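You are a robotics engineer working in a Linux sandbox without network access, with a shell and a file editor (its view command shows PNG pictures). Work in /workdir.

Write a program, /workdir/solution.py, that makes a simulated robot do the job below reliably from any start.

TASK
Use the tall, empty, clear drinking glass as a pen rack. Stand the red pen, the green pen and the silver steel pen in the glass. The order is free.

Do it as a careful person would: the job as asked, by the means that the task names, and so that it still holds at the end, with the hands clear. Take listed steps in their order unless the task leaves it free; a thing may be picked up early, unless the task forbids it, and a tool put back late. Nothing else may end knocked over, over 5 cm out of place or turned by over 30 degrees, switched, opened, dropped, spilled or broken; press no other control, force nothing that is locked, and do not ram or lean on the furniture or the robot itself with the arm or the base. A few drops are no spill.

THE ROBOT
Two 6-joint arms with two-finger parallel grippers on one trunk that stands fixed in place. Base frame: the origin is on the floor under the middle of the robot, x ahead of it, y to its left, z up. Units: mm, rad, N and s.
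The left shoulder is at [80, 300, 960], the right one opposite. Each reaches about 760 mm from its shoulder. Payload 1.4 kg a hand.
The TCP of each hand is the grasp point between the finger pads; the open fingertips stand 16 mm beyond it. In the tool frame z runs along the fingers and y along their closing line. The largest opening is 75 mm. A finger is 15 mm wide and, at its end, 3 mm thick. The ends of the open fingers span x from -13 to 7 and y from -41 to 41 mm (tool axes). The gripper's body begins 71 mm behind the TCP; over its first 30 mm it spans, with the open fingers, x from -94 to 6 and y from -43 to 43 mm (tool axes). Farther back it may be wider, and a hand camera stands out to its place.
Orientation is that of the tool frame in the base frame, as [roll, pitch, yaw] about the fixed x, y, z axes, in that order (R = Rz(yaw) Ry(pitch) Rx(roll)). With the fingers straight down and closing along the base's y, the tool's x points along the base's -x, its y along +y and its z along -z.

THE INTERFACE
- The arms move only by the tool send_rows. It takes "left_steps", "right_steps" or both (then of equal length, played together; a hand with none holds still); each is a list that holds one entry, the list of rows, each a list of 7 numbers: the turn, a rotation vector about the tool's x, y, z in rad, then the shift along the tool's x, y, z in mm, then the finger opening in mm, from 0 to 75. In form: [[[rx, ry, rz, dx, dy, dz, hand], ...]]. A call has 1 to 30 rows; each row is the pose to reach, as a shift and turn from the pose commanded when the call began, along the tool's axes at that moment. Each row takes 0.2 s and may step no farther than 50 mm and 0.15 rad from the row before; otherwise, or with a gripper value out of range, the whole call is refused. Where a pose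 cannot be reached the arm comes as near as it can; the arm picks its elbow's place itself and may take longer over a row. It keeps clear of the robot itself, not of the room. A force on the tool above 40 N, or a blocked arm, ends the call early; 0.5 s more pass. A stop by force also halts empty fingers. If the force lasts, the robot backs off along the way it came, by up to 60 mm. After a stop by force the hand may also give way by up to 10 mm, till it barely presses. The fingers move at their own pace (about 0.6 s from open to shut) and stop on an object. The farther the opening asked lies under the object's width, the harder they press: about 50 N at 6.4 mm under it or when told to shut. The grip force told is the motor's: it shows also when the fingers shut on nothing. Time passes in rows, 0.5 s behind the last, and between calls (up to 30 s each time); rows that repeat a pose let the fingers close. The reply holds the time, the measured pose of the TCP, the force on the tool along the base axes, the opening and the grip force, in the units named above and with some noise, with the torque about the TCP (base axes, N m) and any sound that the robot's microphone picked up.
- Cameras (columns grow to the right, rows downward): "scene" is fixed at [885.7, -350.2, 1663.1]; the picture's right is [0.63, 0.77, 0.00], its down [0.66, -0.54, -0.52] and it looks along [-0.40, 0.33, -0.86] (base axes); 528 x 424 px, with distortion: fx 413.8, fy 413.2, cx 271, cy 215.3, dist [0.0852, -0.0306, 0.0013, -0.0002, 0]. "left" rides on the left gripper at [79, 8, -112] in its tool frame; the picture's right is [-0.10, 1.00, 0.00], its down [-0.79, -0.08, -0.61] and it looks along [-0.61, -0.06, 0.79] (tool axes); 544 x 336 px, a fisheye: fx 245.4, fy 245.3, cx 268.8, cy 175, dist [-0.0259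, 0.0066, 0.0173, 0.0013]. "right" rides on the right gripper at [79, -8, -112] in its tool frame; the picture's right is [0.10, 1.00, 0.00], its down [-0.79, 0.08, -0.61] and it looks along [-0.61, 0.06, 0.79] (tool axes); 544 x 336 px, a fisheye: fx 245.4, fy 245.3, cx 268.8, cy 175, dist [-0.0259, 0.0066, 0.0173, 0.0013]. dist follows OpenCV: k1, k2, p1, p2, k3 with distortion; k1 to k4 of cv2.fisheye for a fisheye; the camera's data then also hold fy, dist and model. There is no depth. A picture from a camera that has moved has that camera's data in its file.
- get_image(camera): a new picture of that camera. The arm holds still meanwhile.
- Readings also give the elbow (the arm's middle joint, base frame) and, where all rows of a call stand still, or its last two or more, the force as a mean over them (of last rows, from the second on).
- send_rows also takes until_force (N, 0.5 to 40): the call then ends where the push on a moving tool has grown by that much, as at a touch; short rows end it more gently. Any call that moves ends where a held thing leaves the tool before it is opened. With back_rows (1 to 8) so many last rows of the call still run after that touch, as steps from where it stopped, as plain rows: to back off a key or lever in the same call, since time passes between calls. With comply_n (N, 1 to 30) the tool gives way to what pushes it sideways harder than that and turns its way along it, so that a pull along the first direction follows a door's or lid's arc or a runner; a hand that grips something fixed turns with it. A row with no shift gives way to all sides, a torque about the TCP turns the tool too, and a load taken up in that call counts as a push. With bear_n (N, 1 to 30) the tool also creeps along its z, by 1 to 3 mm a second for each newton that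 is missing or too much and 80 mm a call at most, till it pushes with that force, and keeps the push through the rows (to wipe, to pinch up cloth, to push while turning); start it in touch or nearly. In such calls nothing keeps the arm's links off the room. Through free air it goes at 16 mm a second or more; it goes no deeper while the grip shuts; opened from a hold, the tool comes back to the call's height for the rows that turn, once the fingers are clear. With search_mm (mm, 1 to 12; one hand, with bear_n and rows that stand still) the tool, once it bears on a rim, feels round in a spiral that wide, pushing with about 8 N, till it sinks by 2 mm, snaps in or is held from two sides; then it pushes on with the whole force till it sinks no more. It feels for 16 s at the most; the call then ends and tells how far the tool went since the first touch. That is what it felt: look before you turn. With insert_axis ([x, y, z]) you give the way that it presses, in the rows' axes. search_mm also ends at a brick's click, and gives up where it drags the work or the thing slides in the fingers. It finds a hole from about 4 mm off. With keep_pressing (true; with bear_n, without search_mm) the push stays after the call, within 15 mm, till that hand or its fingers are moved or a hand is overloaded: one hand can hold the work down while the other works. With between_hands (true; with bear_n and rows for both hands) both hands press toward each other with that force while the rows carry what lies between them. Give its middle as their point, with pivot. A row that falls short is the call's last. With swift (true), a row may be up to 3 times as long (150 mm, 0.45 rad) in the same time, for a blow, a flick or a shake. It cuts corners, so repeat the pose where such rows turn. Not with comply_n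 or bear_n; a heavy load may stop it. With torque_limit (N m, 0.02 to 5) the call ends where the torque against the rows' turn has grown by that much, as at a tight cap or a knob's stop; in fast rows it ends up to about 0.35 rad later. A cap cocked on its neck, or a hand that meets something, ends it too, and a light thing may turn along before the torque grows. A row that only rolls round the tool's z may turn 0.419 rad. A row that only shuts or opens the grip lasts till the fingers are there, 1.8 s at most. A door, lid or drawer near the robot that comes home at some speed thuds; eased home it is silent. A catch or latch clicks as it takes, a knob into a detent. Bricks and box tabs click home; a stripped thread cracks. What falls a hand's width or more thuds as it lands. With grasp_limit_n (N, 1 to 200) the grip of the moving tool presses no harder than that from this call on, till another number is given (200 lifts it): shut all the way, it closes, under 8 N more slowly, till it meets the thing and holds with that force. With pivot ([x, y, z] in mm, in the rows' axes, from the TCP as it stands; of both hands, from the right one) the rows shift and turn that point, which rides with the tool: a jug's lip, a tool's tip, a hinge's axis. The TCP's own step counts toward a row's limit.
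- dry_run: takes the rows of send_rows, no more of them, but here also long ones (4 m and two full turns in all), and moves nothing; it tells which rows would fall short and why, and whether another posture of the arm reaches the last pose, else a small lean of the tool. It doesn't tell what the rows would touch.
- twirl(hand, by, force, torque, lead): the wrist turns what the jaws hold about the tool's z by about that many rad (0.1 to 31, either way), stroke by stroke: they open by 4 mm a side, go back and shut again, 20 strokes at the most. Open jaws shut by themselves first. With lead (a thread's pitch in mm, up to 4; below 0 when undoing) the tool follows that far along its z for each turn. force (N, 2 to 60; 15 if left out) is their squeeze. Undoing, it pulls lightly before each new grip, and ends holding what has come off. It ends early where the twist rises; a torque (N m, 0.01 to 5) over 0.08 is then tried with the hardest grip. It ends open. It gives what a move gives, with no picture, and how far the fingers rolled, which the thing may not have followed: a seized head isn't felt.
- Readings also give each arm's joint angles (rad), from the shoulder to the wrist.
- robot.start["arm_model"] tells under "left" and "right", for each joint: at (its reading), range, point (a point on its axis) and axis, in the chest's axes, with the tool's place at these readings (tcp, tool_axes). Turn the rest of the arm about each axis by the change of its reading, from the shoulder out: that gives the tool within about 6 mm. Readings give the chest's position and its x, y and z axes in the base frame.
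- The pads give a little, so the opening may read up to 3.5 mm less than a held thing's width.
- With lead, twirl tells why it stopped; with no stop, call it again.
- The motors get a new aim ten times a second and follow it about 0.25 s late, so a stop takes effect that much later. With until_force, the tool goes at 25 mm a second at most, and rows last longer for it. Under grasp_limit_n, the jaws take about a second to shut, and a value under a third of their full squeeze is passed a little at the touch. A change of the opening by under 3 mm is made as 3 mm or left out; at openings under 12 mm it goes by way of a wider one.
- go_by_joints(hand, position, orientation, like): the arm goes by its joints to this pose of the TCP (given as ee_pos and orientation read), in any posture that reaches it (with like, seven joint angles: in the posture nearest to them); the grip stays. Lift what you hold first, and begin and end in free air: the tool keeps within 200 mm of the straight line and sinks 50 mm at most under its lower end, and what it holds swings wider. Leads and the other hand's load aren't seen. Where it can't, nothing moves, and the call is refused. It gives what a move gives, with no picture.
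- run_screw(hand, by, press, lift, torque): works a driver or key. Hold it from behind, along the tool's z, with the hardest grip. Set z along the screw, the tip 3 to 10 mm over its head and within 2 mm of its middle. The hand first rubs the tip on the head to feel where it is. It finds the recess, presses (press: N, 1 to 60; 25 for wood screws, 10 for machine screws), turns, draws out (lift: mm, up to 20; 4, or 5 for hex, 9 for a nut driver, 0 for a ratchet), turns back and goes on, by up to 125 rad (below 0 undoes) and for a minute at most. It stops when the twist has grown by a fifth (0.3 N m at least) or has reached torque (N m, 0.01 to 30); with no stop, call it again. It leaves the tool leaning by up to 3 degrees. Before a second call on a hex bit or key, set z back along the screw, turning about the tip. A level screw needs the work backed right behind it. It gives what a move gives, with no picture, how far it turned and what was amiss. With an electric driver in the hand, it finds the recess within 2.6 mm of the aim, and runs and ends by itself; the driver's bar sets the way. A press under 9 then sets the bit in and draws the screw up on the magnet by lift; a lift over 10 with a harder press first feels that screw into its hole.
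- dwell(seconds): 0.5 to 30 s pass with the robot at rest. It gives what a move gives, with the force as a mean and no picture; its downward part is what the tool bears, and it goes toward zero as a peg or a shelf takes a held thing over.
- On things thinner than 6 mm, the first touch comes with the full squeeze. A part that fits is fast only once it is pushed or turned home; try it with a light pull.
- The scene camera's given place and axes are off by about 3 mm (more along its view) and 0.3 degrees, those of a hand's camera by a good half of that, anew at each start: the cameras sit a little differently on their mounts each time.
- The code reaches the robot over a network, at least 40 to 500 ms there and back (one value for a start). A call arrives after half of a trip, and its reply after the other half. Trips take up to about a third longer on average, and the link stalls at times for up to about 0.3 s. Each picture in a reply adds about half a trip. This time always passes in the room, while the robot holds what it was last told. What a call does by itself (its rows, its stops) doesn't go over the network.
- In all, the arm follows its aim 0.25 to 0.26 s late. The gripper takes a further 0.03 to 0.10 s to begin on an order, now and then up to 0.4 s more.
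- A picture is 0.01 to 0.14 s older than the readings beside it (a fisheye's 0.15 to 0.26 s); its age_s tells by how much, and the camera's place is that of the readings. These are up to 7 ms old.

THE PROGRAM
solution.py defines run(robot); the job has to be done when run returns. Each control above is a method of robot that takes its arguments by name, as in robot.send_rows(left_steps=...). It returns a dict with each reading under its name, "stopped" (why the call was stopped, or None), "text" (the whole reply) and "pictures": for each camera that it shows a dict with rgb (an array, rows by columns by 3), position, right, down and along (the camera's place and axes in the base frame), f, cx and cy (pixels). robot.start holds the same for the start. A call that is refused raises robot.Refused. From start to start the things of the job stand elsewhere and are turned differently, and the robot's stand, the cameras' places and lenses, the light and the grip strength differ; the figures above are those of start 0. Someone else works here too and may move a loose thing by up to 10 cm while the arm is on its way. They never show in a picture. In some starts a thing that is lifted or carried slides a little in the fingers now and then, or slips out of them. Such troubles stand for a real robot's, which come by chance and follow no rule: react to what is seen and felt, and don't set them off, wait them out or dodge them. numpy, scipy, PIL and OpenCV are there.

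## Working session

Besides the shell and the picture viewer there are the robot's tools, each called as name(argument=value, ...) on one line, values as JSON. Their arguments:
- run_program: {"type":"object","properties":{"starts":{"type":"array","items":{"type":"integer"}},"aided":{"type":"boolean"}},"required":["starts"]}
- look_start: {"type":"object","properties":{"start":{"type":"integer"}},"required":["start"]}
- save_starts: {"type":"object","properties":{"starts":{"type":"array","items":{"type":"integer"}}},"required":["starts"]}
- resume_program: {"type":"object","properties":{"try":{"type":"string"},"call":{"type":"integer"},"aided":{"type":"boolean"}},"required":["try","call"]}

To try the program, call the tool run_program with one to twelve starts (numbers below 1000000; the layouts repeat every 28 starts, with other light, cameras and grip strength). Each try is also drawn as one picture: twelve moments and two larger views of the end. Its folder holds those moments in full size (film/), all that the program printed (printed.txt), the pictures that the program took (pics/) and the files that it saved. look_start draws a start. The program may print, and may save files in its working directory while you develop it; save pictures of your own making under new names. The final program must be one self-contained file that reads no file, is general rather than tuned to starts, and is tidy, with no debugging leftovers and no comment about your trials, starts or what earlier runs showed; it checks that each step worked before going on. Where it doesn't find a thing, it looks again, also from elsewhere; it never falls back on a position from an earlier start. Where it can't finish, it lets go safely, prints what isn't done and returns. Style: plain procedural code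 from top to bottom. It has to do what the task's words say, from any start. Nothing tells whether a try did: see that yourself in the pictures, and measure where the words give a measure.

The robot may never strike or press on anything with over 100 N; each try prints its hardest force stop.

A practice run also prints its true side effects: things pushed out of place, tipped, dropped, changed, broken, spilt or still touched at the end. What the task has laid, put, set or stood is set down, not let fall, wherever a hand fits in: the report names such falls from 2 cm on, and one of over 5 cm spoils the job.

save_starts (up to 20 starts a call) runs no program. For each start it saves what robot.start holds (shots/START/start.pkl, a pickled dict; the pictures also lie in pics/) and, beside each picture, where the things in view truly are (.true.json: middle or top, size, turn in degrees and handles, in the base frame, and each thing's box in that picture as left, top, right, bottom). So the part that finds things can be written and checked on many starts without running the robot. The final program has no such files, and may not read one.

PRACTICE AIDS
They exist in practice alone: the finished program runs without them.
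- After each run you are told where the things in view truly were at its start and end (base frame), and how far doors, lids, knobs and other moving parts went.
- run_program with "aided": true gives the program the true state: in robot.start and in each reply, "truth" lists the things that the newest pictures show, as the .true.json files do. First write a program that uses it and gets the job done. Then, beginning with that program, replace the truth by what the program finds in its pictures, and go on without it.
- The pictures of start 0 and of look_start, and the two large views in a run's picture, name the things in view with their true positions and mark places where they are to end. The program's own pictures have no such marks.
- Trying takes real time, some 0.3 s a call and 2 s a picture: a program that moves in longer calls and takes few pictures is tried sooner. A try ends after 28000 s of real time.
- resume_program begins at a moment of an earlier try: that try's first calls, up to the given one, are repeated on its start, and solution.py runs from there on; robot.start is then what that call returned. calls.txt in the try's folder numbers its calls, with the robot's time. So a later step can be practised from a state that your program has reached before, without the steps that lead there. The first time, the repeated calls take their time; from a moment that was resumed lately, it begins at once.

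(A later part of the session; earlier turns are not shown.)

run_program(starts=[28,31,34,37,40,43,46,49], aided=true)

```text
start 28: the program ran to its end; ended at 884 s after 799 calls; force stops 0; side effects: none; picture: runs/011_start28/film.png
truly, at the start (base frame, mm): pen middle [527.0, 192.0, 785.0], turned -155.0 degrees; drinking glass middle [778.0, -168.0, 838.0], turned -108.0 degrees; pen middle [643.0, -191.0, 785.0], turned 86.0 degrees; steel pen middle [537.0, 32.0, 785.0], turned 17.0 degrees; foil pouch middle [780.0, 280.0, 782.0], turned -95.0 degrees; water bottle middle [770.0, 150.0, 886.0], turned -90.0 degrees; foil pouch middle [780.0, 390.0, 782.0], turned -86.0 degrees; lid middle [770.0, 150.0, 990.0], turned -90.0 degrees; sponge middle [775.0, 515.0, 796.0]
truly, at the end (base frame, mm): pen middle [527.0, 192.0, 785.0], turned -155.0 degrees; drinking glass middle [778.0, -168.0, 838.0], turned -108.0 degrees; pen middle [643.0, -191.0, 785.0], turned 86.0 degrees; steel pen middle [763.0, -179.0, 850.0], turned -140.0 degrees; lid middle [770.0, 150.0, 990.0], turned -90.0 degrees; water bottle middle [770.0, 150.0, 886.0], turned -90.0 degrees
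86, 0) ('steel', [769, -173, 985], -128, 96)
-- bottom steel
       r t 864.9 2 [ -0.1  -1.8 -20. ] [-0.1  0.9  3.7] at [759.1, -183.6, 1011.7] F [1.0, 0.3, 1.5] open 8.7 49.8  
       r t 865.9 2 [ -0.5  -1.3 -20. ] [ 0.3  0.7 -1.1] at [758.9, -184.2, 990.6] F [0.4, 0.9, 1.4] open 8.7 50.2  
       r t 866.9 2 [ -0.1  -0.9 -20. ] [ 0.7  0.5 -1.2] at [759.5, -184.6, 969.4] F [-1.0, 0.5, 2.3] open 8.7 50.2  
       r t 868.0 2 [ -0.6  -0.7 -20. ] [-1.5  0.6 -0.1] at [757.4, -184.7, 949.3] F [1.0, 0.0, 1.3] open 8.7 49.9  
       r t 868.8 1 [  0.8  -0.6 -11.6] [-0.7  0.4 -0.1] at [757.5, -184.9, 937.6] F [-2.7, 0.1, 2.0] open 8.7 50.0  
       r t 869.6 1 [ 0.9 -0.5 -6. ] [-0.3 -0.2 -4.8] at [758.1, -185.6, 926.8] F [-4.2, 0.1, 0.9] open 8.7 50.3  
       r t 870.4 1 [ 1.2  0.1 -6. ] [-0.3 -0.5 -0.7] at [759.0, -186.0, 920.1] F [-8.6, -0.4, 0.8] open 8.7 49.8  
       r t 871.3 1 [ 0.6  0.3 -6. ] [-0.2 -0.4 -1.5] at [759.4, -186.1, 912.6] F [-4.0, -0.2, 1.8] open 8.7 50.1  
       r t 872.1 1 [ 0.5  0.4 -6. ] [ 0.4 -0.2  1.4] at [760.3, -185.9, 908.0] F [-1.3, 0.8, 0.3] open 8.7 49.7  
       r t 872.9 1 [-0.6  0.2 -6. ] [ 1.3 -0.3  4.4] at [761.0, -186.0, 906.4] F [0.4, 0.5, 0.4] open 8.7 49.8  
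       r t 873.7 1 [-1.7  0.2 -6. ] [1.7 0.1 1.7] at [761.0, -185.7, 902.1] F [0.1, 0.5, 1.4] open 8.7 50.1  
   height 8.08 14.61
   pic 85 scene ('pen', [527, 192, 785], -155, 0) ('drink', [778, -168, 838], -108, 0) ('pen', [643, -191, 785], 86, 0) ('steel', [771, -175, 860], -130, 96)
   glass [1.5 0. ] 0.51 [1.5 0. ] 0.51
-- release steel
       r t 875.7 2 [0. 0. 0.] [-0.1  0.1 -0.3] at [760.9, -185.6, 901.8] F [-0.9, 0.6, 1.6] open 20.7 0.1  
       r t 876.7 2 [ 0.  0. 20.] [ -1.8  -0.6 -23.7] at [759.1, -186.2, 898.1] F [3.6, 0.3, -2.4] open 20.7 0.0  
       r t 878.5 6 [ 1.8  0.6 68.7] [0.3 0.1 1.7] at [761.2, -185.5, 968.5] F [-0.4, -0.3, -2.8] open 20.7 0.0  
       r t 883.6 22 [-451.2 -214.5   -8.5] [ 4.3 -1.6  6.8] at [314.3, -401.6, 966.8] F [2.7, 0.3, 1.1] open 20.7 0.1  
-- confirm steel
   pic 86 left ('pen', [527, 192, 785], -155, 0) ('drink', [778, -168, 838], -108, 0) ('pen', [643, -191, 785], 86, 0) ('steel', [763, -179, 850], -140, 104)
   pic 87 scene ('pen', [527, 192, 785], -155, 0) ('drink', [778, -168, 838], -108, 0) ('pen', [643, -191, 785], 86, 0) ('steel', [763, -179, 850], -140, 104)
The steel pen stands in the glass.
Not done: the red pen is not seen standing in the glass.
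Not done: the green pen is not seen standing in the glass.

start 31: the program ran to its end; ended at 2019 s after 1829 calls; force stops 0; side effects: none; picture: runs/011_start31/film.png
truly, at the start (base frame, mm): pen middle [642.0, 87.0, 785.0], turned 178.0 degrees; drinking glass middle [605.0, -7.0, 838.0], turned 37.0 degrees; pen middle [551.0, -197.0, 785.0], turned 83.0 degrees; steel pen middle [432.0, -39.0, 785.0], turned 65.0 degrees; water bottle middle [720.0, 200.0, 886.0], turned -90.0 degrees; foil pouch middle [730.0, 330.0, 782.0], turned -95.0 degrees; lid middle [720.0, 200.0, 990.0], turned -90.0 degrees; foil pouch middle [730.0, 440.0, 782.0], turned -86.0 degrees; sponge middle [725.0, 565.0, 796.0]
truly, at the end (base frame, mm): pen middle [642.0, 87.0, 785.0], turned 178.0 degrees; drinking glass middle [605.0, -5.0, 838.0], turned 39.0 degrees; pen middle [551.0, -197.0, 785.0], turned 83.0 degrees; steel pen middle [511.0, 119.0, 785.0], turned -136.0 degrees; water bottle middle [720.0, 200.0, 886.0], turned -90.0 degrees; lid middle [720.0, 200.0, 990.0], turned -90.0 degrees; foil pouch middle [730.0, 330.0, 782.0], turned -95.0 degrees; foil pouch middle [730.0, 440.0, 782.0], turned -86.0 degrees
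truly, parts that move: top bench pedestal drawer slides from 0 (shut) to 455 (open) mm: 0 at the start, 0 to 0 on the way, 0 at the end; sealer arm turns from 0 (shut) to 24 (open) degrees: -0 at the start, -0 to -0 on the way, -0 at the end
9.6 0.4  
       l t 2005.7 1 [-0.  -0.2 -6. ] [-0.2  0.   5.7] at [466.8, 81.6, 792.8] F [-0.5, -1.1, 7.6] open 39.6 0.1  
   pic 391 left ('pen', [642, 87, 785], 178, 0) ('drink', [605, -5, 838], 39, 0) ('pen', [551, -197, 785], 83, 0) ('steel', [511, 119, 785], -136, 0)
   close {'xy': array([510.5, 123. ]), 'yaw': 3.86, 'score': 0.52} [12.5 11.5] -3.0 4.52
   miss 16.93 2.88 -3.0 True
       l t 2006.9 2 [ 0.  0. 20.] [  0.1   0.3 -19.2] at [466.9, 81.9, 793.6] F [-0.1, 0.1, -0.4] open 39.6 0.0  
       l t 2008.3 4 [-1.8 -2.  45. ] [-3.7  4.6 -9. ] at [461.4, 84.5, 829.6] F [-1.3, -0.6, -2.1] open 39.6 0.1  
       l t 2009.1 1 [ 3.7 -4.6  9. ] [1.2 0.9 3. ] at [466.3, 80.8, 841.6] F [-1.0, 1.2, -1.9] open 39.6 0.0  
-- touch steel
       l t 2010.1 2 [ 9.8 12.3  1.5] [-0.2 -2.6 -0.6] at [475.9, 90.5, 842.5] F [4.6, -4.4, -1.1] open 39.6 0.0  
       l t 2011.1 2 [  1.4   2.9 -20. ] [ 2.7 -3.6 12. ] at [480.0, 89.8, 834.5] F [2.7, -1.5, 1.0] open 39.6 0.1  
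       l t 2012.1 2 [ -1.5   3.4 -17.2] [-0.7 -0.1  2.1] at [477.8, 93.1, 819.4] F [-4.5, 1.2, 2.4] open 39.6 0.0  
       l t 2012.9 1 [ 0.1  1.1 -6. ] [0.3 0.6 0.2] at [478.2, 94.8, 813.6] F [-0.4, 0.0, 1.6] open 39.6 0.1  
       l t 2013.7 1 [-0.2 -0.1 -6. ] [0.1 0.3 0.3] at [478.1, 95.0, 807.9] F [-0.4, -0.8, 1.0] open 39.6 0.0  
       l t 2014.4 1 [-0.1 -0.2 -6. ] [-1.1  0.7 -1.2] at [476.9, 95.5, 800.7] F [0.0, -0.6, 1.9] open 39.6 0.1  
       l t 2015.2 1 [ 0.7 -0.6 -6. ] [-0.2  0.3 -1.4] at [477.4, 95.2, 793.3] F [-0.5, -0.7, 2.2] open 39.6 0.1  
       l t 2016.0 1 [ 0.4 -0.4 -6. ] [-0.3  0.2  5.2] at [477.5, 95.0, 792.5] F [-3.9, 1.2, 3.4] open 39.6 0.7  
       l t 2016.8 1 [ 0.3 -0.2 -6. ] [-0.3  0.1  5.8] at [477.5, 94.9, 792.3] F [-2.1, 0.7, 6.4] open 39.9 0.3  
   pic 392 left ('pen', [642, 87, 785], 178, 0) ('drink', [605, -5, 838], 39, 0) ('pen', [551, -197, 785], 83, 0) ('steel', [511, 119, 785], -136, 0)
   close {'xy': array([503. , 115.5]), 'yaw': 3.89, 'score': 0.62} [-7.5 -7.5] 2.0 5.02
   miss -10.57 -2.04 2.0 True
       l t 2018.0 2 [ 0.  0. 20.] [ -2.7   1.5 -19.4] at [474.8, 96.4, 792.9] F [-3.2, 1.9, -1.9] open 39.6 0.0  
       l t 2019.3 4 [ 0.9 -3.1 45.2] [-1.3  3.3 -5.6] at [474.4, 96.6, 832.5] F [-3.0, 0.9, -2.1] open 39.6 0.1  
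Starting afresh: the fingers do not get astride the steel pen
Not done: the steel pen is not seen standing in the glass.
Not done: the red pen is not seen standing in the glass.
Not done: the green pen is not seen standing in the glass.

start 34: the program ran to its end; ended at 935 s after 703 calls; force stops 0; side effects: none; picture: runs/011_start34/film.png
truly, at the start (base frame, mm): pen middle [538.0, -19.0, 785.0], turned 117.0 degrees; drinking glass middle [672.0, -82.0, 838.0], turned -166.0 degrees; pen middle [566.0, -199.0, 785.0], turned -178.0 degrees; steel pen middle [389.0, -63.0, 785.0], turned 114.0 degrees; foil pouch middle [680.0, 280.0, 782.0], turned -95.0 degrees; water bottle middle [670.0, 150.0, 886.0], turned -90.0 degrees; foil pouch middle [680.0, 390.0, 782.0], turned -86.0 degrees; lid middle [670.0, 150.0, 990.0], turned -90.0 degrees; sponge middle [675.0, 515.0, 796.0]; beaker middle [820.0, 430.0, 841.0], turned -90.0 degrees; top bench pedestal drawer middle [573.0, 450.0, 503.0], slid to 0.0 (shut 0.0, open 455.0)
truly, at the end (base frame, mm): pen middle [538.0, -19.0, 785.0], turned 117.0 degrees; drinking glass middle [672.0, -82.0, 838.0], turned -166.0 degrees; pen middle [566.0, -199.0, 785.0], turned -178.0 degrees; steel pen middle [389.0, -63.0, 785.0], turned 114.0 degrees; lid middle [670.0, 150.0, 990.0], turned -90.0 degrees; water bottle middle [670.0, 150.0, 886.0], turned -90.0 degrees; foil pouch middle [680.0, 280.0, 782.0], turned -95.0 degrees; sealer arm middle [896.0, 250.0, 916.0], turned to -0.0 degrees (shut 0.0, open 24.0); foil pouch middle [680.0, 390.0, 782.0], turned -86.0 degrees
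truly, parts that move: top bench pedestal drawer slides from 0 (shut) to 455 (open) mm: 0 at the start, 0 to 0 on the way, 0 at the end; sealer arm turns from 0 (shut) to 24 (open) degrees: -0 at the start, -0 to -0 on the way, -0 at the end
0.   0.2 -6. ] [-0.2  0.3  0. ] at [407.8, -110.7, 799.1] F [-2.4, -0.4, 4.7] open 39.9 0.2  
       r t 920.0 1 [ 0.2 -0.2 -6. ] [-0.1 -0.   5.8] at [407.9, -110.9, 798.9] F [-0.9, -1.7, 5.9] open 39.9 0.4  
       r t 920.9 1 [ 0.1 -0.  -6. ] [-0.1  0.   5.9] at [407.9, -110.9, 798.8] F [-0.7, -1.2, 8.5] open 40.3 0.6  
   pic 94 right ('pen', [538, -19, 785], 117, 0) ('drink', [672, -82, 838], -166, 0) ('pen', [566, -199, 785], -178, 0) ('steel', [389, -63, 785], 114, 0)
   close {'xy': array([394.5, -82. ]), 'yaw': 1.95, 'score': 0.56} [  4.  -10.5] -2.0 -1.48
   miss -11.33 1.91 -2.0 True
       r t 922.5 2 [ 0.  0. 20.] [ -0.9  -0.1 -19. ] at [407.0, -111.0, 799.8] F [-2.4, -1.0, -1.4] open 39.9 0.1  
       r t 924.0 4 [ 1.9 -2.1 44.8] [-5.7 -0.7 -5.9] at [403.2, -113.8, 838.7] F [0.6, 0.1, -2.0] open 39.9 0.0  
-- touch steel
       r t 925.1 2 [  8.4 -10.5   4.4] [1.3 0.4 2.2] at [412.9, -123.9, 845.3] F [5.0, 1.7, -2.0] open 39.9 0.0  
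       r t 926.2 2 [ -1.6   1.3 -20. ] [ 5.8  0.7 11.5] at [417.1, -121.9, 836.8] F [-0.1, -0.4, 1.9] open 39.9 0.1  
       r t 927.3 2 [ -4.5  -0.1 -19.5] [-0.4 -1.  -0.7] at [412.2, -123.0, 816.6] F [0.0, -0.3, 1.5] open 39.9 0.1  
       r t 928.2 1 [-1.1  0.7 -6. ] [ 0.1 -0.1 -0.5] at [411.2, -122.4, 810.1] F [-0.3, -0.8, 1.3] open 39.9 0.1  
       r t 929.2 1 [-0.4  0.3 -6. ] [ 0.1 -0.2 -0.6] at [410.9, -122.3, 803.5] F [1.1, -0.1, 1.6] open 39.9 0.0  
       r t 930.1 1 [-0.2  0.2 -6. ] [0.4 0.  1.7] at [411.1, -122.1, 799.2] F [0.0, -0.9, 3.7] open 39.9 0.1  
       r t 931.0 1 [-0.3  0.  -6. ] [ 0.6 -0.4  5.7] at [411.4, -122.5, 798.9] F [-0.6, -0.5, 6.3] open 40.3 0.2  
       r t 931.9 1 [-0.5  0.3 -6. ] [0.4 0.4 5.5] at [411.3, -121.8, 798.4] F [1.0, -1.6, 8.7] open 40.3 0.3  
   pic 95 right ('pen', [538, -19, 785], 117, 0) ('drink', [672, -82, 838], -166, 0) ('pen', [566, -199, 785], -178, 0) ('steel', [389, -63, 785], 114, 0)
   close {'xy': array([387. , -64.5]), 'yaw': 2.02, 'score': 0.52} [-7.5 17.5] 4.0 -1.08
   miss 19.06 -2.73 4.0 True
       r t 933.5 2 [ 0.  0. 20.] [ -0.4  -0.3 -18.6] at [410.9, -122.1, 799.8] F [1.2, -2.1, -2.2] open 39.9 0.1  
       r t 935.0 4 [ 1.3 -2.  44.4] [-5.9 -0.5 -5.9] at [406.3, -124.6, 838.3] F [3.2, 0.3, -3.4] open 39.9 0.1  
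Starting afresh: the fingers do not get astride the steel pen
Not done: the steel pen is not seen standing in the glass.
Not done: the red pen is not seen standing in the glass.
Not done: the green pen is not seen standing in the glass.

start 37: the program ran to its end; ended at 670 s after 436 calls; force stops 0; side effects: none; picture: runs/011_start37/film.png
truly, at the start (base frame, mm): pen middle [545.0, 156.0, 785.0], turned -149.0 degrees; drinking glass middle [634.0, -33.0, 838.0], turned -16.0 degrees; pen middle [586.0, -185.0, 785.0], turned -149.0 degrees; steel pen middle [504.0, -86.0, 785.0], turned 36.0 degrees; foil pouch middle [730.0, 280.0, 782.0], turned -95.0 degrees; water bottle middle [720.0, 150.0, 886.0], turned -90.0 degrees; foil pouch middle [730.0, 390.0, 782.0], turned -86.0 degrees; lid middle [720.0, 150.0, 990.0], turned -90.0 degrees; sponge middle [725.0, 515.0, 796.0]
truly, at the end (base frame, mm): pen middle [622.0, -17.0, 857.0], turned 151.0 degrees; drinking glass middle [633.0, -30.0, 838.0], turned -17.0 degrees; pen middle [586.0, -185.0, 785.0], turned -149.0 degrees; steel pen middle [650.0, -44.0, 850.0], turned 129.0 degrees; lid middle [720.0, 150.0, 990.0], turned -90.0 degrees; water bottle middle [720.0, 150.0, 886.0], turned -90.0 degrees
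truly, parts that move: sealer arm turns from 0 (shut) to 24 (open) degrees: -0 at the start, -0 to -0 on the way, -0 at the end
en 7.5 56.0  
       l t 650.1 2 [  0.1   0.5 -20. ] [ 0.2 -0.5  6.5] at [607.9, -7.5, 1001.2] F [3.6, -3.3, 1.1] open 7.5 56.2  
       l t 651.2 2 [ -1.2   1.1 -20. ] [0.3 0.7 5.7] at [607.0, -5.7, 986.9] F [3.7, -1.5, 2.0] open 7.5 55.5  
       l t 652.2 2 [ -1.3   0.3 -20. ] [0.6 0.2 3.2] at [606.3, -5.2, 970.1] F [1.1, -1.0, 3.9] open 7.5 56.0  
       l t 653.2 2 [ -1.3   0.2 -18.6] [-0.3  0.1 -1.2] at [604.7, -4.9, 950.3] F [-0.9, -0.3, 2.7] open 7.5 56.3  
       l t 654.0 1 [ 0.1 -0.  -6. ] [0.1 0.1 0.6] at [604.9, -4.8, 944.9] F [-0.1, -0.3, 3.1] open 7.5 56.2  
       l t 654.8 1 [ 0.  -0.1 -6. ] [ 0.2 -0.1 -0.4] at [605.1, -5.0, 938.5] F [0.0, -1.1, 2.2] open 7.5 56.4  
       l t 655.6 1 [-0.1  0.1 -6. ] [-0.6  0.1 -0.2] at [604.4, -4.8, 932.3] F [-0.1, 0.0, 1.7] open 7.5 56.0  
       l t 656.4 1 [ 0.3 -0.1 -6. ] [-0.  -0.3  0.3] at [604.7, -5.2, 926.6] F [0.3, 0.1, 1.7] open 7.5 56.2  
       l t 657.2 1 [ 0.1  0.1 -6. ] [ 0.3 -0.2  0.7] at [605.1, -5.3, 921.3] F [0.3, -1.1, 2.1] open 7.5 56.1  
       l t 658.0 1 [-0.1  0.3 -6. ] [ 1.6 -1.1  4.1] at [606.6, -6.1, 919.4] F [-1.8, -0.5, 3.7] open 7.5 56.4  
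       l t 658.9 1 [-2.4  1.4 -6. ] [ 2.7 -1.7  5.6] at [606.9, -6.4, 919.0] F [1.8, -0.9, 2.1] open 7.5 55.4  
       l t 659.9 2 [ 0.  0. 12.] [  0.    0.2 -11. ] at [606.9, -6.2, 920.0] F [0.6, -0.3, -1.7] open 7.5 55.4  
   height -1.46 0.0
   pic 85 scene ('pen', [631, -20, 859], 139, 102) ('drink', [634, -33, 838], -17, 0) ('pen', [586, -185, 785], -149, 0) ('steel', [651, -46, 850], 135, 79)
   glass [0. 0.] 0.63 [0. 0.] 0.63
-- release red
       l t 661.4 2 [0. 0. 0.] [-0.3 -1.   0.8] at [606.6, -7.2, 920.8] F [0.9, -0.8, 0.2] open 20.5 0.1  
       l t 662.4 2 [ 0.  0. 20.] [ -3.9   2.5 -17.3] at [602.7, -4.7, 923.5] F [0.3, -0.6, -2.8] open 20.5 0.1  
       l t 664.2 6 [ 3.9 -2.5 62.3] [-0.1  0.9 -3.7] at [606.5, -6.3, 982.1] F [-1.7, 1.5, -2.1] open 20.5 0.2  
       l t 669.3 22 [-296.5  406.3  -22.1] [ 1.8 -1.4  4.5] at [311.8, 398.6, 964.5] F [2.1, -0.4, 2.9] open 20.5 0.1  
-- confirm red
   pic 86 right ('pen', [622, -17, 857], 151, 109) ('drink', [633, -30, 838], -17, 0) ('pen', [586, -185, 785], -149, 0) ('steel', [650, -44, 850], 129, 79)
   pic 87 scene ('pen', [622, -17, 857], 151, 109) ('drink', [633, -30, 838], -17, 0) ('pen', [586, -185, 785], -149, 0) ('steel', [650, -44, 850], 129, 79)
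The steel pen stands in the glass.
The red pen stands in the glass.
Not done: the green pen is not seen standing in the glass.

start 40: the program ran to its end; ended at 2178 s after 1797 calls; force stops 0; side effects: none; picture: runs/011_start40/film.png
truly, at the start (base frame, mm): pen middle [537.0, 325.0, 785.0], turned 43.0 degrees; drinking glass middle [628.0, 88.0, 838.0], turned -144.0 degrees; pen middle [654.0, -93.0, 785.0], turned -88.0 degrees; steel pen middle [470.0, -51.0, 785.0], turned -120.0 degrees; sponge middle [725.0, 615.0, 796.0]; foil pouch middle [730.0, 490.0, 782.0], turned -86.0 degrees
truly, at the end (base frame, mm): pen middle [537.0, 325.0, 785.0], turned 43.0 degrees; drinking glass middle [628.0, 88.0, 838.0], turned -144.0 degrees; pen middle [654.0, -93.0, 785.0], turned -88.0 degrees; steel pen middle [460.0, 124.0, 785.0], turned -92.0 degrees; water bottle middle [720.0, 250.0, 886.0], turned -90.0 degrees; lid middle [720.0, 250.0, 990.0], turned -90.0 degrees; foil pouch middle [730.0, 380.0, 782.0], turned -95.0 degrees; foil pouch middle [730.0, 490.0, 782.0], turned -86.0 degrees
truly, parts that move: sealer arm turns from 0 (shut) to 24 (open) degrees: -0 at the start, -0 to -0 on the way, -0 at the end; top bench pedestal drawer slides from 0 (shut) to 455 (open) mm: 0 at the start, 0 to 0 on the way, 0 at the end
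] at [464.6, 166.2, 797.1] F [2.0, -0.4, -1.0] open 40.3 0.0  
       l t 2161.1 4 [ 3.2  1.5 44.9] [-4.2 -0.7 -3.9] at [463.6, 167.0, 838.1] F [-5.2, -0.3, -3.0] open 40.3 0.1  
-- touch steel
       l t 2162.0 1 [3.  5.1 5. ] [-0.2 -1.8  0.1] at [466.4, 170.3, 843.2] F [0.6, -0.4, -4.0] open 40.3 0.1  
       l t 2163.1 2 [  0.1  -0.5 -20. ] [ 6.8 -0.  14.5] at [473.3, 169.8, 837.7] F [0.3, 0.0, 2.5] open 40.3 0.1  
       l t 2164.0 1 [-4.8 -0.1 -6. ] [-1.2  0.8 -2.5] at [467.3, 170.5, 829.2] F [0.8, -0.5, 1.4] open 40.3 0.0  
       l t 2164.9 1 [ -0.6  -0.6 -11.9] [0.6 0.1 1.4] at [467.3, 170.0, 818.7] F [-0.2, -0.2, 2.4] open 40.3 0.0  
       l t 2165.8 1 [-0.6 -0.2 -6. ] [-0.   0.6 -0.2] at [466.7, 170.4, 812.5] F [-2.6, -0.1, 3.6] open 40.3 0.0  
       l t 2166.7 1 [-0.1 -0.5 -6. ] [ 0.4 -0.2  0.4] at [467.0, 169.7, 806.9] F [0.7, 0.2, 1.4] open 40.3 0.0  
       l t 2167.6 1 [-0.3 -0.  -6. ] [-0.3 -0.3 -0.3] at [466.4, 169.4, 800.6] F [0.2, 0.3, 1.8] open 40.3 0.0  
       l t 2168.4 1 [ 0.1  0.2 -6. ] [0.3 0.1 2.6] at [466.8, 169.7, 797.2] F [0.3, 0.5, 3.7] open 40.3 0.2  
       l t 2169.3 1 [-0.2 -0.  -6. ] [ 0.  -0.5  5.7] at [466.6, 169.2, 796.9] F [0.8, 0.5, 6.3] open 40.3 0.5  
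       l t 2170.2 1 [-0.1  0.3 -6. ] [ 0.1 -0.4  5.3] at [466.6, 169.1, 796.2] F [0.0, 1.3, 8.2] open 40.3 0.8  
   pic 393 left ('pen', [537, 325, 785], 43, 0) ('drink', [628, 88, 838], -144, 0) ('pen', [654, -93, 785], -88, 0) ('steel', [468, 123, 785], -88, 11)
   close {'xy': array([464., 129.]), 'yaw': 4.73, 'score': 0.63} [-1.   2.5] 3.0 1.12
   miss -3.38 -3.52 3.0 True
-- shut steel
       l t 2171.9 2 [0. 0. 0.] [-4.4  0.  -0.3] at [462.2, 169.1, 795.9] F [-1.0, 1.6, 9.2] open 26.4 0.8  
       l t 2173.2 2 [0. 0. 0.] [-3.8  0.3 -0.2] at [458.4, 169.4, 795.7] F [-1.3, 2.1, 8.9] open 16.7 1.3  
       l t 2174.5 2 [0. 0. 0.] [ 3.6 -1.7 -0.1] at [462.0, 167.7, 795.6] F [-0.8, 0.7, 7.7] open 11.2 59.9  
       l t 2175.6 2 [ 0.  0. 20.] [  0.3  -0.2 -18.9] at [462.3, 167.5, 796.7] F [1.8, -0.3, -1.5] open 11.2 60.0  
       l t 2177.5 4 [-0.2  2.6 44.7] [-1.7  0.8 -6.1] at [460.4, 170.9, 835.3] F [-0.2, -0.4, 0.5] open 0.0 45.9 stopped in row 4 (left hand): the held thing left the tool; the commanded pose is now the measured one 
Starting afresh: the pen has slipped out of the left hand
Not done: the steel pen is not seen standing in the glass.
Not done: the red pen is not seen standing in the glass.
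Not done: the green pen is not seen standing in the glass.

start 43: the program ran to its end; ended at 434 s after 380 calls; force stops 0; side effects: none; picture: runs/011_start43/film.png
truly, at the start (base frame, mm): pen middle [522.0, 167.0, 785.0], turned 115.0 degrees; drinking glass middle [649.0, -13.0, 838.0], turned 121.0 degrees; pen middle [464.0, -100.0, 785.0], turned -86.0 degrees; steel pen middle [409.0, 152.0, 785.0], turned -175.0 degrees; water bottle middle [670.0, 250.0, 886.0], turned -90.0 degrees; lid middle [670.0, 250.0, 990.0], turned -90.0 degrees; foil pouch middle [680.0, 380.0, 782.0], turned -95.0 degrees; foil pouch middle [680.0, 490.0, 782.0], turned -86.0 degrees; sponge middle [675.0, 615.0, 796.0]
truly, at the end (base frame, mm): pen middle [638.0, 5.0, 858.0], turned 126.0 degrees; drinking glass middle [649.0, -13.0, 838.0], turned 121.0 degrees; pen middle [629.0, -23.0, 859.0], turned -168.0 degrees; steel pen middle [661.0, -17.0, 846.0], turned 39.0 degrees; lid middle [670.0, 250.0, 990.0], turned -90.0 degrees; water bottle middle [670.0, 250.0, 886.0], turned -90.0 degrees; foil pouch middle [680.0, 380.0, 782.0], turned -95.0 degrees; foil pouch middle [680.0, 490.0, 782.0], turned -86.0 degrees
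truly, parts that move: sealer arm turns from 0 (shut) to 24 (open) degrees: -0 at the start, -0 to -0 on the way, -0 at the end
2.2] open 7.8 59.3  
       r t 411.7 1 [ 0.5 -0.3 -9.2] [ 0.7 -0.  -0.4] at [617.0, -23.5, 950.5] F [-0.8, -0.5, 1.7] open 7.8 59.3  
       r t 412.5 1 [-0.3  0.  -6. ] [ 0.  -0.   0.8] at [616.7, -23.5, 945.3] F [1.1, -0.3, 2.4] open 7.8 58.9  
       r t 413.3 1 [-0.2 -0.1 -6. ] [-0.1  0.1 -1. ] at [616.4, -23.5, 938.3] F [-0.3, 0.8, 2.6] open 7.8 59.5  
       r t 414.1 1 [ 0.2  0.  -6. ] [-0.2 -0.   0.8] at [616.4, -23.5, 933.1] F [0.9, -0.8, 2.2] open 7.8 59.2  
       r t 414.9 1 [ 0.2  0.1 -6. ] [0.  0.  0.2] at [616.6, -23.4, 927.3] F [0.6, 0.6, 1.9] open 7.8 58.5  
       r t 415.7 1 [ 0.1  0.1 -6. ] [ 1.1 -1.   0.3] at [617.8, -24.3, 921.6] F [1.5, 0.4, 3.2] open 7.8 58.8  
       r t 416.5 1 [-0.9  0.7 -6. ] [0.7 1.8 5.6] at [617.6, -21.8, 921.2] F [1.2, -0.1, 2.9] open 7.8 59.1  
       r t 417.3 1 [-1.9 -1.7 -6. ] [ 1.7 -0.6  4.9] at [617.4, -24.1, 920.1] F [-4.7, -0.8, 4.6] open 7.8 58.9  
       r t 418.4 2 [ 0.  0. 12.] [ -0.1   0.2 -10.1] at [617.3, -23.9, 922.0] F [2.9, 1.4, -2.9] open 7.8 59.2  
   height 1.03 0.0
   pic 76 scene ('pen', [638, 5, 858], 127, 103) ('drink', [649, -13, 838], 121, 0) ('pen', [639, -22, 860], -157, 95) ('steel', [661, -17, 846], 39, 76)
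   glass [1.5 1.5] 0.43 [1.5 1.5] 0.43
-- release green
       r t 419.9 2 [0. 0. 0.] [-1.9 -0.6 -6.2] at [615.4, -24.5, 915.8] F [1.2, -0.9, -0.6] open 20.8 0.0  
       r t 420.9 2 [ 0.  0. 20.] [ -1.9  -3.2 -14.1] at [613.5, -27.7, 921.7] F [-2.0, -0.9, -3.0] open 20.8 0.0  
       r t 422.5 5 [ 1.9  3.2 59.1] [-0.4  1.   1.6] at [615.0, -23.5, 982.4] F [-0.3, -0.1, -2.8] open 20.8 0.1  
       r t 427.7 22 [-305.  -376.5  -22.4] [0.  2.6 0.1] at [310.0, -397.4, 960.1] F [2.2, 0.3, -0.6] open 20.8 0.1  
-- confirm green
   pic 77 left ('pen', [638, 5, 858], 126, 103) ('drink', [649, -13, 838], 121, 0) ('pen', [629, -23, 859], -168, 103) ('steel', [661, -17, 846], 39, 76)
   pic 78 scene ('pen', [638, 5, 858], 126, 103) ('drink', [649, -13, 838], 121, 0) ('pen', [629, -23, 859], -168, 103) ('steel', [661, -17, 846], 39, 76)
       l t 433.9 18 [  -3.3  370.  -158.3] [-2.8  1.3  1.6] at [307.2, 401.3, 961.6] F [1.6, -0.5, 0.4] open 74.5 0.1  
-- survey
   pic 79 scene ('pen', [638, 5, 858], 126, 103) ('drink', [649, -13, 838], 121, 0) ('pen', [629, -23, 859], -168, 103) ('steel', [661, -17, 846], 39, 76)
   bottle [670. 270.] 0.64 [ 360. -200.]
   glass [650.  -16.5] 0.55
The steel pen stands in the glass.
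The red pen stands in the glass.
The green pen stands in the glass.

start 46: the program ran to its end; ended at 1073 s after 774 calls; force stops 0; side effects: none; picture: runs/011_start46/film.png
truly, at the start (base frame, mm): pen middle [602.0, 144.0, 785.0], turned 32.0 degrees; drinking glass middle [711.0, -10.0, 838.0], turned 40.0 degrees; pen middle [627.0, -105.0, 785.0], turned -9.0 degrees; steel pen middle [452.0, -73.0, 785.0], turned 125.0 degrees; water bottle middle [720.0, 200.0, 886.0], turned -90.0 degrees; foil pouch middle [730.0, 330.0, 782.0], turned -95.0 degrees; lid middle [720.0, 200.0, 990.0], turned -90.0 degrees; foil pouch middle [730.0, 440.0, 782.0], turned -86.0 degrees; sponge middle [725.0, 565.0, 796.0]
truly, at the end (base frame, mm): pen middle [602.0, 144.0, 785.0], turned 32.0 degrees; drinking glass middle [711.0, -10.0, 838.0], turned 40.0 degrees; pen middle [627.0, -105.0, 785.0], turned -9.0 degrees; steel pen middle [451.0, -73.0, 785.0], turned 126.0 degrees; lid middle [720.0, 200.0, 990.0], turned -90.0 degrees; water bottle middle [720.0, 200.0, 886.0], turned -90.0 degrees; foil pouch middle [730.0, 330.0, 782.0], turned -95.0 degrees; sealer arm middle [946.0, 300.0, 916.0], turned to -0.0 degrees (shut 0.0, open 24.0); foil pouch middle [730.0, 440.0, 782.0], turned -86.0 degrees
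truly, parts that move: sealer arm turns from 0 (shut) to 24 (open) degrees: -0 at the start, -0 to -0 on the way, -0 at the end
1  
       r t 1055.8 1 [ 0.4 -0.2 -6. ] [-0.3  0.1  5.7] at [416.3, -17.3, 796.8] F [-0.3, 2.0, 7.7] open 39.7 0.1  
   pic 94 right ('pen', [602, 144, 785], 32, 0) ('drink', [711, -10, 838], 40, 0) ('pen', [627, -105, 785], -9, 0) ('steel', [451, -73, 785], 126, 0)
   close {'xy': array([436. , -39.5]), 'yaw': 5.27, 'score': 0.57} [-5.5 12. ] -4.0 -0.08
   miss -12.72 4.55 -4.0 True
       r t 1057.6 2 [ 0.  0. 20.] [ -1.1  -1.3 -18.5] at [415.2, -18.6, 798.3] F [-2.2, -0.9, -0.9] open 40.1 0.0  
       r t 1059.2 4 [ 0.4  2.3 44.4] [ -0.3  -3.1 -10.3] at [415.3, -19.4, 832.4] F [0.1, -0.4, -2.5] open 40.1 0.1  
       r t 1060.3 1 [ 0.3  3.1 10.3] [0.7 0.2 1.4] at [416.3, -16.1, 844.1] F [-3.4, -3.7, -1.6] open 40.1 0.1  
-- touch steel
       r t 1061.5 2 [-3.2 13.3 -1.4] [ 4.1  1.1 13.6] at [417.2, -1.7, 856.3] F [1.1, 0.2, 1.1] open 40.1 0.2  
       r t 1062.5 1 [-4.1 -1.1 -6.8] [-1.6  0.  -4.4] at [411.5, -2.8, 845.1] F [3.7, 3.2, 2.0] open 40.1 0.0  
       r t 1063.7 2 [  1.6  -0.7 -20. ] [1.2 3.  7.3] at [414.3, -0.5, 832.4] F [-0.8, -1.0, 1.3] open 40.1 0.1  
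       r t 1064.8 2 [ -0.4  -2.4 -15.7] [-0.2 -0.1 -1.4] at [413.7, -3.0, 815.3] F [2.7, 3.3, 0.0] open 40.1 0.0  
       r t 1065.9 1 [ 0.  -0.6 -6. ] [-0.6 -0.1  1.6] at [413.1, -3.7, 810.9] F [0.7, 1.8, 1.8] open 40.1 0.0  
       r t 1066.8 1 [ 0.4 -0.1 -6. ] [ 0.1  0.4 -1.4] at [413.6, -3.4, 803.5] F [-0.1, 0.1, 1.1] open 40.1 0.1  
       r t 1067.8 1 [ 0.1 -0.3 -6. ] [-0.5 -0.1  0.1] at [413.2, -3.8, 797.6] F [1.3, 2.6, 3.0] open 40.1 0.3  
       r t 1068.8 1 [ 0.4 -0.  -6. ] [-0.2 -0.2  5.6] at [413.4, -4.0, 797.2] F [-3.7, -2.2, 3.8] open 39.9 0.0  
       r t 1069.8 1 [ 0.2  0.1 -6. ] [-0.3  0.4  5.7] at [413.3, -3.5, 796.9] F [0.7, 1.5, 5.9] open 39.7 0.1  
   pic 95 right ('pen', [602, 144, 785], 32, 0) ('drink', [711, -10, 838], 40, 0) ('pen', [627, -105, 785], -9, 0) ('steel', [451, -73, 785], 126, 0)
   close {'xy': array([430.5, -27. ]), 'yaw': 5.2, 'score': 0.59} [-5.5 12.5] -4.0 -0.18
   miss -13.11 3.67 -4.0 True
       r t 1071.7 2 [ 0.  0. 20.] [ -0.8  -1.5 -18.7] at [412.5, -5.0, 798.2] F [-0.8, 0.3, -1.4] open 40.1 0.4  
       r t 1073.2 4 [ 0.2  2.5 44.6] [-1.1 -3.3 -7. ] at [411.6, -5.8, 835.8] F [-0.8, 0.1, -2.2] open 40.1 0.1  
Starting afresh: the fingers do not get astride the steel pen
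Not done: the steel pen is not seen standing in the glass.
Not done: the red pen is not seen standing in the glass.
Not done: the green pen is not seen standing in the glass.

start 49: the program ran to its end; ended at 396 s after 330 calls; force stops 0; side effects: none; picture: runs/011_start49/film.png
truly, at the start (base frame, mm): pen middle [569.0, 335.0, 785.0], turned 175.0 degrees; drinking glass middle [775.0, 114.0, 838.0], turned 12.0 degrees; pen middle [587.0, -73.0, 785.0], turned 20.0 degrees; steel pen middle [560.0, 172.0, 785.0], turned -29.0 degrees; water bottle middle [770.0, 250.0, 886.0], turned -90.0 degrees; lid middle [770.0, 250.0, 990.0], turned -90.0 degrees; foil pouch middle [780.0, 380.0, 782.0], turned -95.0 degrees; foil pouch middle [780.0, 490.0, 782.0], turned -86.0 degrees
truly, at the end (base frame, mm): pen middle [760.0, 104.0, 856.0], turned -141.0 degrees; drinking glass middle [774.0, 115.0, 838.0], turned 11.0 degrees; pen middle [774.0, 124.0, 853.0], turned 145.0 degrees; steel pen middle [766.0, 123.0, 845.0], turned 31.0 degrees
truly, parts that move: sealer arm turns from 0 (shut) to 24 (open) degrees: -0 at the start, -0 to -0 on the way, -0 at the end; top bench pedestal drawer slides from 0 (shut) to 455 (open) mm: 0 at the start, 0 to 0 on the way, 0 at the end
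9 49.5  
       l t 372.1 2 [  0.7  -1.9 -20. ] [0.5 1.3 2. ] at [768.5, 144.4, 928.8] F [0.8, 0.5, 2.2] open 7.9 49.3  
       l t 373.1 2 [  0.5  -2.8 -20. ] [-0.9 -1.3 -2. ] at [768.1, 140.3, 906.8] F [-6.1, 2.0, 1.8] open 7.9 49.8  
       l t 373.9 1 [ 1.3 -0.7 -6. ] [-1.3  0.1 -4.1] at [768.1, 139.7, 896.7] F [-6.5, 1.3, 1.1] open 7.9 50.2  
       l t 374.7 1 [ 2.2 -1.1 -6. ] [-0.9  0.2 -1. ] at [769.4, 138.8, 889.7] F [-7.2, 2.8, 2.2] open 7.9 50.1  
       l t 375.5 1 [ 1.6 -1.  -6. ] [ 0.8  0.7 -1.1] at [771.8, 138.5, 882.6] F [-13.5, 2.0, 3.0] open 7.9 50.4  
       l t 376.4 1 [ 0.3 -1.4 -6. ] [ 0.4 -0.4  1.1] at [772.5, 136.7, 877.7] F [-6.0, 2.7, 1.4] open 7.9 50.2  
       l t 377.2 1 [-0.1 -0.3 -6. ] [ 1.2 -0.3  4.7] at [773.6, 136.1, 876.4] F [-8.6, 3.0, 2.4] open 7.9 50.1  
       l t 378.0 1 [-1.6  0.2 -6. ] [ 2.1 -0.5  5.8] at [774.1, 135.8, 876.2] F [-6.1, 1.8, 3.4] open 7.9 50.2  
       l t 379.0 2 [ 0.  0. 12.] [ -0.2   0.1 -11.6] at [773.9, 135.9, 876.6] F [-0.1, 0.9, -0.8] open 7.9 50.4  
   height 3.61 5.53
   pic 50 scene ('pen', [761, 103, 856], -139, 97) ('drink', [775, 114, 838], 12, 0) ('pen', [773, 124, 863], 138, 106) ('steel', [766, 123, 845], 30, 101)
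   glass [0. 0.] 0.41 [0. 0.] 0.41
-- release green
       l t 380.5 2 [0. 0. 0.] [ 0.2 -1.7  1.1] at [774.1, 134.2, 877.7] F [0.0, 0.1, -1.5] open 20.9 0.0  
       l t 381.6 2 [ 0.  0. 20.] [ -2.4   0.5 -10.5] at [771.7, 134.7, 887.2] F [3.8, -1.2, -2.6] open 20.9 0.0  
       l t 383.2 5 [ 2.4 -0.5 55.5] [-0.2  0.8 -6.7] at [773.9, 135.0, 936.0] F [4.5, -0.3, -3.2] open 20.9 0.0  
       l t 389.3 27 [-463.9  265.    24. ] [ 2.8 -0.1  6.5] at [312.8, 399.9, 966.5] F [4.0, -0.1, 1.0] open 20.9 0.0  
-- confirm green
   pic 51 right ('pen', [760, 104, 856], -141, 96) ('drink', [774, 115, 838], 11, 0) ('pen', [774, 124, 853], 145, 115) ('steel', [766, 123, 845], 31, 103)
   pic 52 scene ('pen', [760, 104, 856], -141, 96) ('drink', [774, 115, 838], 11, 0) ('pen', [774, 124, 853], 145, 115) ('steel', [766, 123, 845], 31, 103)
       r t 395.9 20 [-142.6 -398.4 -161.5] [-2.5  0.8 -2.3] at [307.5, -399.2, 957.7] F [4.0, 0.3, 2.6] open 74.8 0.0  
-- survey
   pic 53 scene ('pen', [760, 104, 856], -141, 96) ('drink', [774, 115, 838], 11, 0) ('pen', [774, 124, 853], 145, 115) ('steel', [766, 123, 845], 31, 103)
   bottle [768. 248.] 0.81 [ 456. -196.]
   glass [771.5 114. ] 0.74
The steel pen stands in the glass.
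The red pen stands in the glass.
The green pen stands in the glass.
```

```bash
cd /workdir; du -sh runs/*; df -h . | tail -1; for s in 28 31 34 37 40 43 46 49; do echo "== $s"; grep -E '^(Once|Starting|Trace)' runs/011_start$s/printed.txt | cut -c1-110| sort | uniq -c; done; for s in 43 49 37; do grep -E 'close|miss|name' runs/011_start$s/printed.txt | cut -c1-150 | head -32; done
```

```text
22M	runs/003_start0
63M	runs/004_start2
4.6M	runs/005_start15
187M	runs/010_start2
79M	runs/011_start28
335M	runs/011_start31
79M	runs/011_start34
75M	runs/011_start37
336M	runs/011_start40
73M	runs/011_start43
78M	runs/011_start46
49M	runs/011_start49
/dev/vda        252G  3.1G   79G   4% /
== 28
     14 Starting afresh: the fingers do not get astride the steel pen
== 31
     36 Once more: the glass is not seen around the steel pen
      4 Starting afresh: the fingers do not get astride the steel pen
     12 Starting afresh: the steel pen does not go into the glass
== 34
     16 Starting afresh: the fingers do not get astride the steel pen
== 37
      1 Starting afresh: the fingers do not get astride the steel pen
     13 Starting afresh: the steel pen lies too far from where it was seen
== 40
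     39 Once more: the glass is not seen around the steel pen
      3 Starting afresh: the pen has slipped out of the left hand
     13 Starting afresh: the steel pen does not go into the glass
== 43
      3 Once more: the glass is not seen around the steel pen
      1 Starting afresh: the fingers do not get astride the steel pen
      1 Starting afresh: the steel pen does not go into the glass
== 46
     16 Starting afresh: the fingers do not get astride the steel pen
== 49
   {'name': 'steel', 'hand': 'left', 'flip': 3.14, 'lean': 0.09, 'roll': 0.0, 'ahead': 103.0, 'fetch': False, 'cost': 5.2}
   close {'xy': array([408. , 152.5]), 'yaw': -0.07, 'score': 0.52} [-10.    8.5] -10.0 0.0
   close {'xy': array([415.5, 150. ]), 'yaw': -0.05, 'score': 0.56} [ 7.5 -2.5] 1.0 0.32
   miss -6.58 1.16 1.0 True
   close {'xy': array([424., 150.]), 'yaw': -0.12, 'score': 0.51} [8.5 0. ] -4.0 0.22
   miss -7.59 1.78 -4.0 True
   close {'xy': array([439. , 153.5]), 'yaw': 0.07, 'score': 0.51} [15.   3.5] 11.0 0.12
   miss -15.69 -10.01 11.0 True
   {'name': 'steel', 'hand': 'left', 'flip': 3.14, 'lean': 0.09, 'roll': 0.0, 'ahead': 103.0, 'fetch': False, 'cost': 5.2}
   close {'xy': array([412. , 151.5]), 'yaw': -0.09, 'score': 0.51} [-7.   7.5] -11.0 0.0
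   close {'xy': array([413.5, 151.5]), 'yaw': -0.07, 'score': 0.52} [1.5 0. ] 1.0 0.42
   miss -0.98 -0.84 1.0 True
   {'name': 'steel', 'hand': 'left', 'flip': 0.0, 'lean': 0.17, 'roll': 0.0, 'ahead': 103.0, 'fetch': False, 'cost': 3.56}
   close {'xy': array([431., 153.]), 'yaw': 4.47, 'score': 0.63} [-10.    7.5] 0.0 0.0
   close {'xy': array([432.5, 159. ]), 'yaw': 4.43, 'score': 0.64} [1.5 6. ] -2.0 2.42
   miss -6.18 0.99 -2.0 True
   close {'xy': array([434., 165.]), 'yaw': 4.42, 'score': 0.63} [1.5 6. ] -1.0 2.22
   miss -6.57 0.26 -1.0 True
   close {'xy': array([436.5, 170.5]), 'yaw': 4.38, 'score': 0.62} [2.5 5.5] -2.0 2.02
   miss -5.79 1.27 -2.0 True
   {'name': 'red', 'hand': 'left', 'flip': 3.14, 'lean': 0.44, 'roll': 0.0, 'ahead': 116.0, 'fetch': False, 'cost': 20.5}
   close {'xy': array([517.5, 162.5]), 'yaw': 1.95, 'score': 0.73} [-3.  -4.5] -3.0 0.0
   close {'xy': array([516., 167.]), 'yaw': 1.97, 'score': 0.66} [-1.5  4.5] 1.0 4.9
   miss -5.53 -1.04 1.0 True
   close {'xy': array([514.5, 172. ]), 'yaw': 1.94, 'score': 0.61} [-1.5  5. ] -2.0 4.7
   miss -5.46 1.68 -2.0 True
   {'name': 'green', 'hand': 'right', 'flip': 3.14, 'lean': 0.26, 'roll': 0.0, 'ahead': 116.0, 'fetch': False, 'cost': 6.26}
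   close {'xy': array([470.5, -98.5]), 'yaw': 4.75, 'score': 0.69} [4.  1.5] -2.0 0.0
   close {'xy': array([469.5, -98.5]), 'yaw': 4.75, 'score': 0.61} [-1.  0.] 0.0 -1.62
   miss -0.35 0.53 0.0 True
   {'name': 'steel', 'hand': 'left', 'flip': 0.0, 'lean': -0.26, 'roll': 0.0, 'ahead': 62.0, 'fetch': True, 'cost': 21.58}
   close {'xy': array([547. , 179.5]), 'yaw': 2.67, 'score': 0.59} [-8.5 11.5] 1.0 0.0
   close {'xy': array([555.5, 174.5]), 'yaw': 2.43, 'score': 0.63} [ 8.5 -5. ] -14.0 6.18
   miss -10.52 -2.27 -14.0 True
   close {'xy': array([556. , 180.5]), 'yaw': 2.64, 'score': 0.55} [0.5 6. ] 12.0 5.88
   miss 2.95 -5.43 12.0 True
   close {'xy': array([558. , 172.5]), 'yaw': 2.46, 'score': 0.65} [ 2. -8.] -10.0 6.58
   miss -6.45 5.07 -10.0 True
   {'name': 'steel', 'hand': 'left', 'flip': 0.0, 'lean': 0.26, 'roll': 0.0, 'ahead': 103.0, 'fetch': False, 'cost': 20.08}
   close {'xy': array([491.,  93.]), 'yaw': 4.69, 'score': 0.62} [0.  4.5] 0.0 0.0
   close {'xy': array([494.5,  99.5]), 'yaw': 4.76, 'score': 0.56} [3.5 6.5] 4.0 4.08
   miss -7.36 0.71 4.0 True
   close {'xy': array([495.5,  99.5]), 'yaw': 4.76, 'score': 0.54} [1. 0.] 0.0 4.88
   miss 0.36 0.28 0.0 True
   {'name': 'red', 'hand': 'left', 'flip': 0.0, 'lean': -0.17, 'roll': 0.0, 'ahead': 71.0, 'fetch': True, 'cost': 19.62}
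   close {'xy': array([563. , 331.5]), 'yaw': 3.09, 'score': 0.67} [-2.   1.5] 2.0 0.0
   close {'xy': array([565., 334.]), 'yaw': 3.09, 'score': 0.59} [2.  2.5] 0.0 4.62
   miss -2.21 -2.67 0.0 True
   {'name': 'red', 'hand': 'left', 'flip': 3.14, 'lean': 0.26, 'roll': 0.0, 'ahead': 116.0, 'fetch': False, 'cost': 18.62}
   close {'xy': array([493. , 108.5]), 'yaw': 1.61, 'score': 0.72} [3. 5.] 3.0 0.0
   close {'xy': array([497., 111.]), 'yaw': 1.64, 'score': 0.6} [4.  2.5] 2.0 4.18
   miss -3.06 2.98 2.0 True
   {'name': 'green', 'hand': 'right', 'flip': 3.14, 'lean': -0.44, 'roll': 0.0, 'ahead': 71.0, 'fetch': True, 'cost': 26.4}
   close {'xy': array([589.5, -68.5]), 'yaw': 0.38, 'score': 0.75} [7.  5.5] -1.0 0.0
   close {'xy': array([589. , -67.5]), 'yaw': 0.38, 'score': 0.69} [-0.5  1. ] 0.0 -2.3
   miss 1.69 -1.39 0.0 True
   {'name': 'green', 'hand': 'left', 'flip': 3.14, 'lean': 0.26, 'roll': 0.07, 'ahead': 116.0, 'fetch': False, 'cost': 27.81}
   close {'xy': array([510.,  22.]), 'yaw': 1.29, 'score': 0.74} [5. 8.] 3.0 0.0
   close {'xy': array([514.5,  23. ]), 'yaw': 1.33, 'score': 0.61} [4.5 1. ] 2.0 2.95
   miss -2.54 2.19 2.0 True
   {'name': 'steel', 'hand': 'left', 'flip': 3.14, 'lean': 0.17, 'roll': -0.21, 'ahead': 103.0, 'fetch': False, 'cost': 41.38}
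   close {'xy': array([ 499.5, -103.5]), 'yaw': 3.72, 'score': 0.7} [  1. -13.] -2.0 0.0
   close {'xy': array([ 492., -116.]), 'yaw': 3.77, 'score': 0.62} [ -7.5 -12.5] 3.0 -17.79
   miss -13.21 -6.66 3.0 True
   {'name': 'steel', 'hand': 'left', 'flip': 3.14, 'lean': 0.17, 'roll': -0.21, 'ahead': 103.0, 'fetch': False, 'cost': 38.07}
   close {'xy': array([ 499.5, -101. ]), 'yaw': 3.72, 'score': 0.7} [  1.  -10.5] -1.0 0.0
   close {'xy': array([ 489.5, -110. ]), 'yaw': 3.75, 'score': 0.61} [-10.  -9.] 2.0 -6.29
   miss -13.05 -4.13 2.0 True
   close {'xy': array([ 491.5, -113. ]), 'yaw': 3.77, 'score': 0.56} [ 2. -3.] 1.0 -24.69
   miss -1.94 -10.04 1.0 True
   {'name': 'steel', 'hand': 'left', 'flip': 3.14, 'lean': 0.17, 'roll': -0.21, 'ahead': 103.0, 'fetch': False, 'cost': 38.07}
   close {'xy': array([ 496.5, -102.5]), 'yaw': 3.72, 'score': 0.67} [ -2. -12.] -1.0 0.0
   close {'xy': array([ 487.5, -110.5]), 'yaw': 3.77, 'score': 0.62} [-9. -8.] 3.0 -7.19
   miss -12.08 -3.52 3.0 True
   {'name': 'steel', 'hand': 'left', 'flip': 3.14, 'lean': 0.17, 'roll': -0.21, 'ahead': 103.0, 'fetch': False, 'cost': 38.07}
   close {'xy': array([ 500.5, -102. ]), 'yaw': 3.72, 'score': 0.7} [  2.  -11.5] -1.0 0.0
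   close {'xy': array([ 496. , -116.5]), 'yaw': 3.77, 'score': 0.61} [ -4.5 -14.5] 3.0 -21.79
   miss -11.7 -4.67 3.0 True
   {'name': 'steel', 'hand': 'left', 'flip': 3.14, 'lean': 0.17, 'roll': -0.21, 'ahead': 103.0, 'fetch': False, 'cost': 41.38}
   close {'xy': array([ 500.5, -103.5]), 'yaw': 3.72, 'score': 0.7} [  2. -13.] -2.0 0.0
   close {'xy': array([ 494. , -111.5]), 'yaw': 3.79, 'score': 0.58} [-6.5 -8. ] 4.0 -21.89
   miss -9.35 -1.84 4.0 True
   {'name': 'steel', 'hand': 'left', 'flip': 3.14, 'lean': 0.17, 'roll': -0.21, 'ahead': 103.0, 'fetch': False, 'cost': 41.38}
   close {'xy': array([ 500.5, -103.5]), 'yaw': 3.72, 'score': 0.7} [  2. -13.] -2.0 0.0
   close {'xy': array([ 492.5, -115. ]), 'yaw': 3.77, 'score': 0.61} [ -8.  -11.5] 3.0 -14.39
   miss -12.63 -5.86 3.0 True
   {'name': 'steel', 'hand': 'left', 'flip': 3.14, 'lean': 0.17, 'roll': -0.21, 'ahead': 103.0, 'fetch': False, 'cost': 41.38}
   close {'xy': array([ 500., -103.]), 'yaw': 3.72, 'score': 0.69} [  1.5 -12.5] -2.0 0.0
   close {'xy': array([ 488. , -113.5]), 'yaw': 3.68, 'score': 0.62} [-12.  -10.5] -2.0 -7.99
   miss -14.15 -7.58 -2.0 True
   {'name': 'steel', 'hand': 'left', 'flip': 3.14, 'lean': 0.17, 'roll': -0.21, 'ahead': 103.0, 'fetch': False, 'cost': 41.38}
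   close {'xy': array([ 500.5, -103.5]), 'yaw': 3.72, 'score': 0.69} [  2. -13.] -2.0 0.0
```

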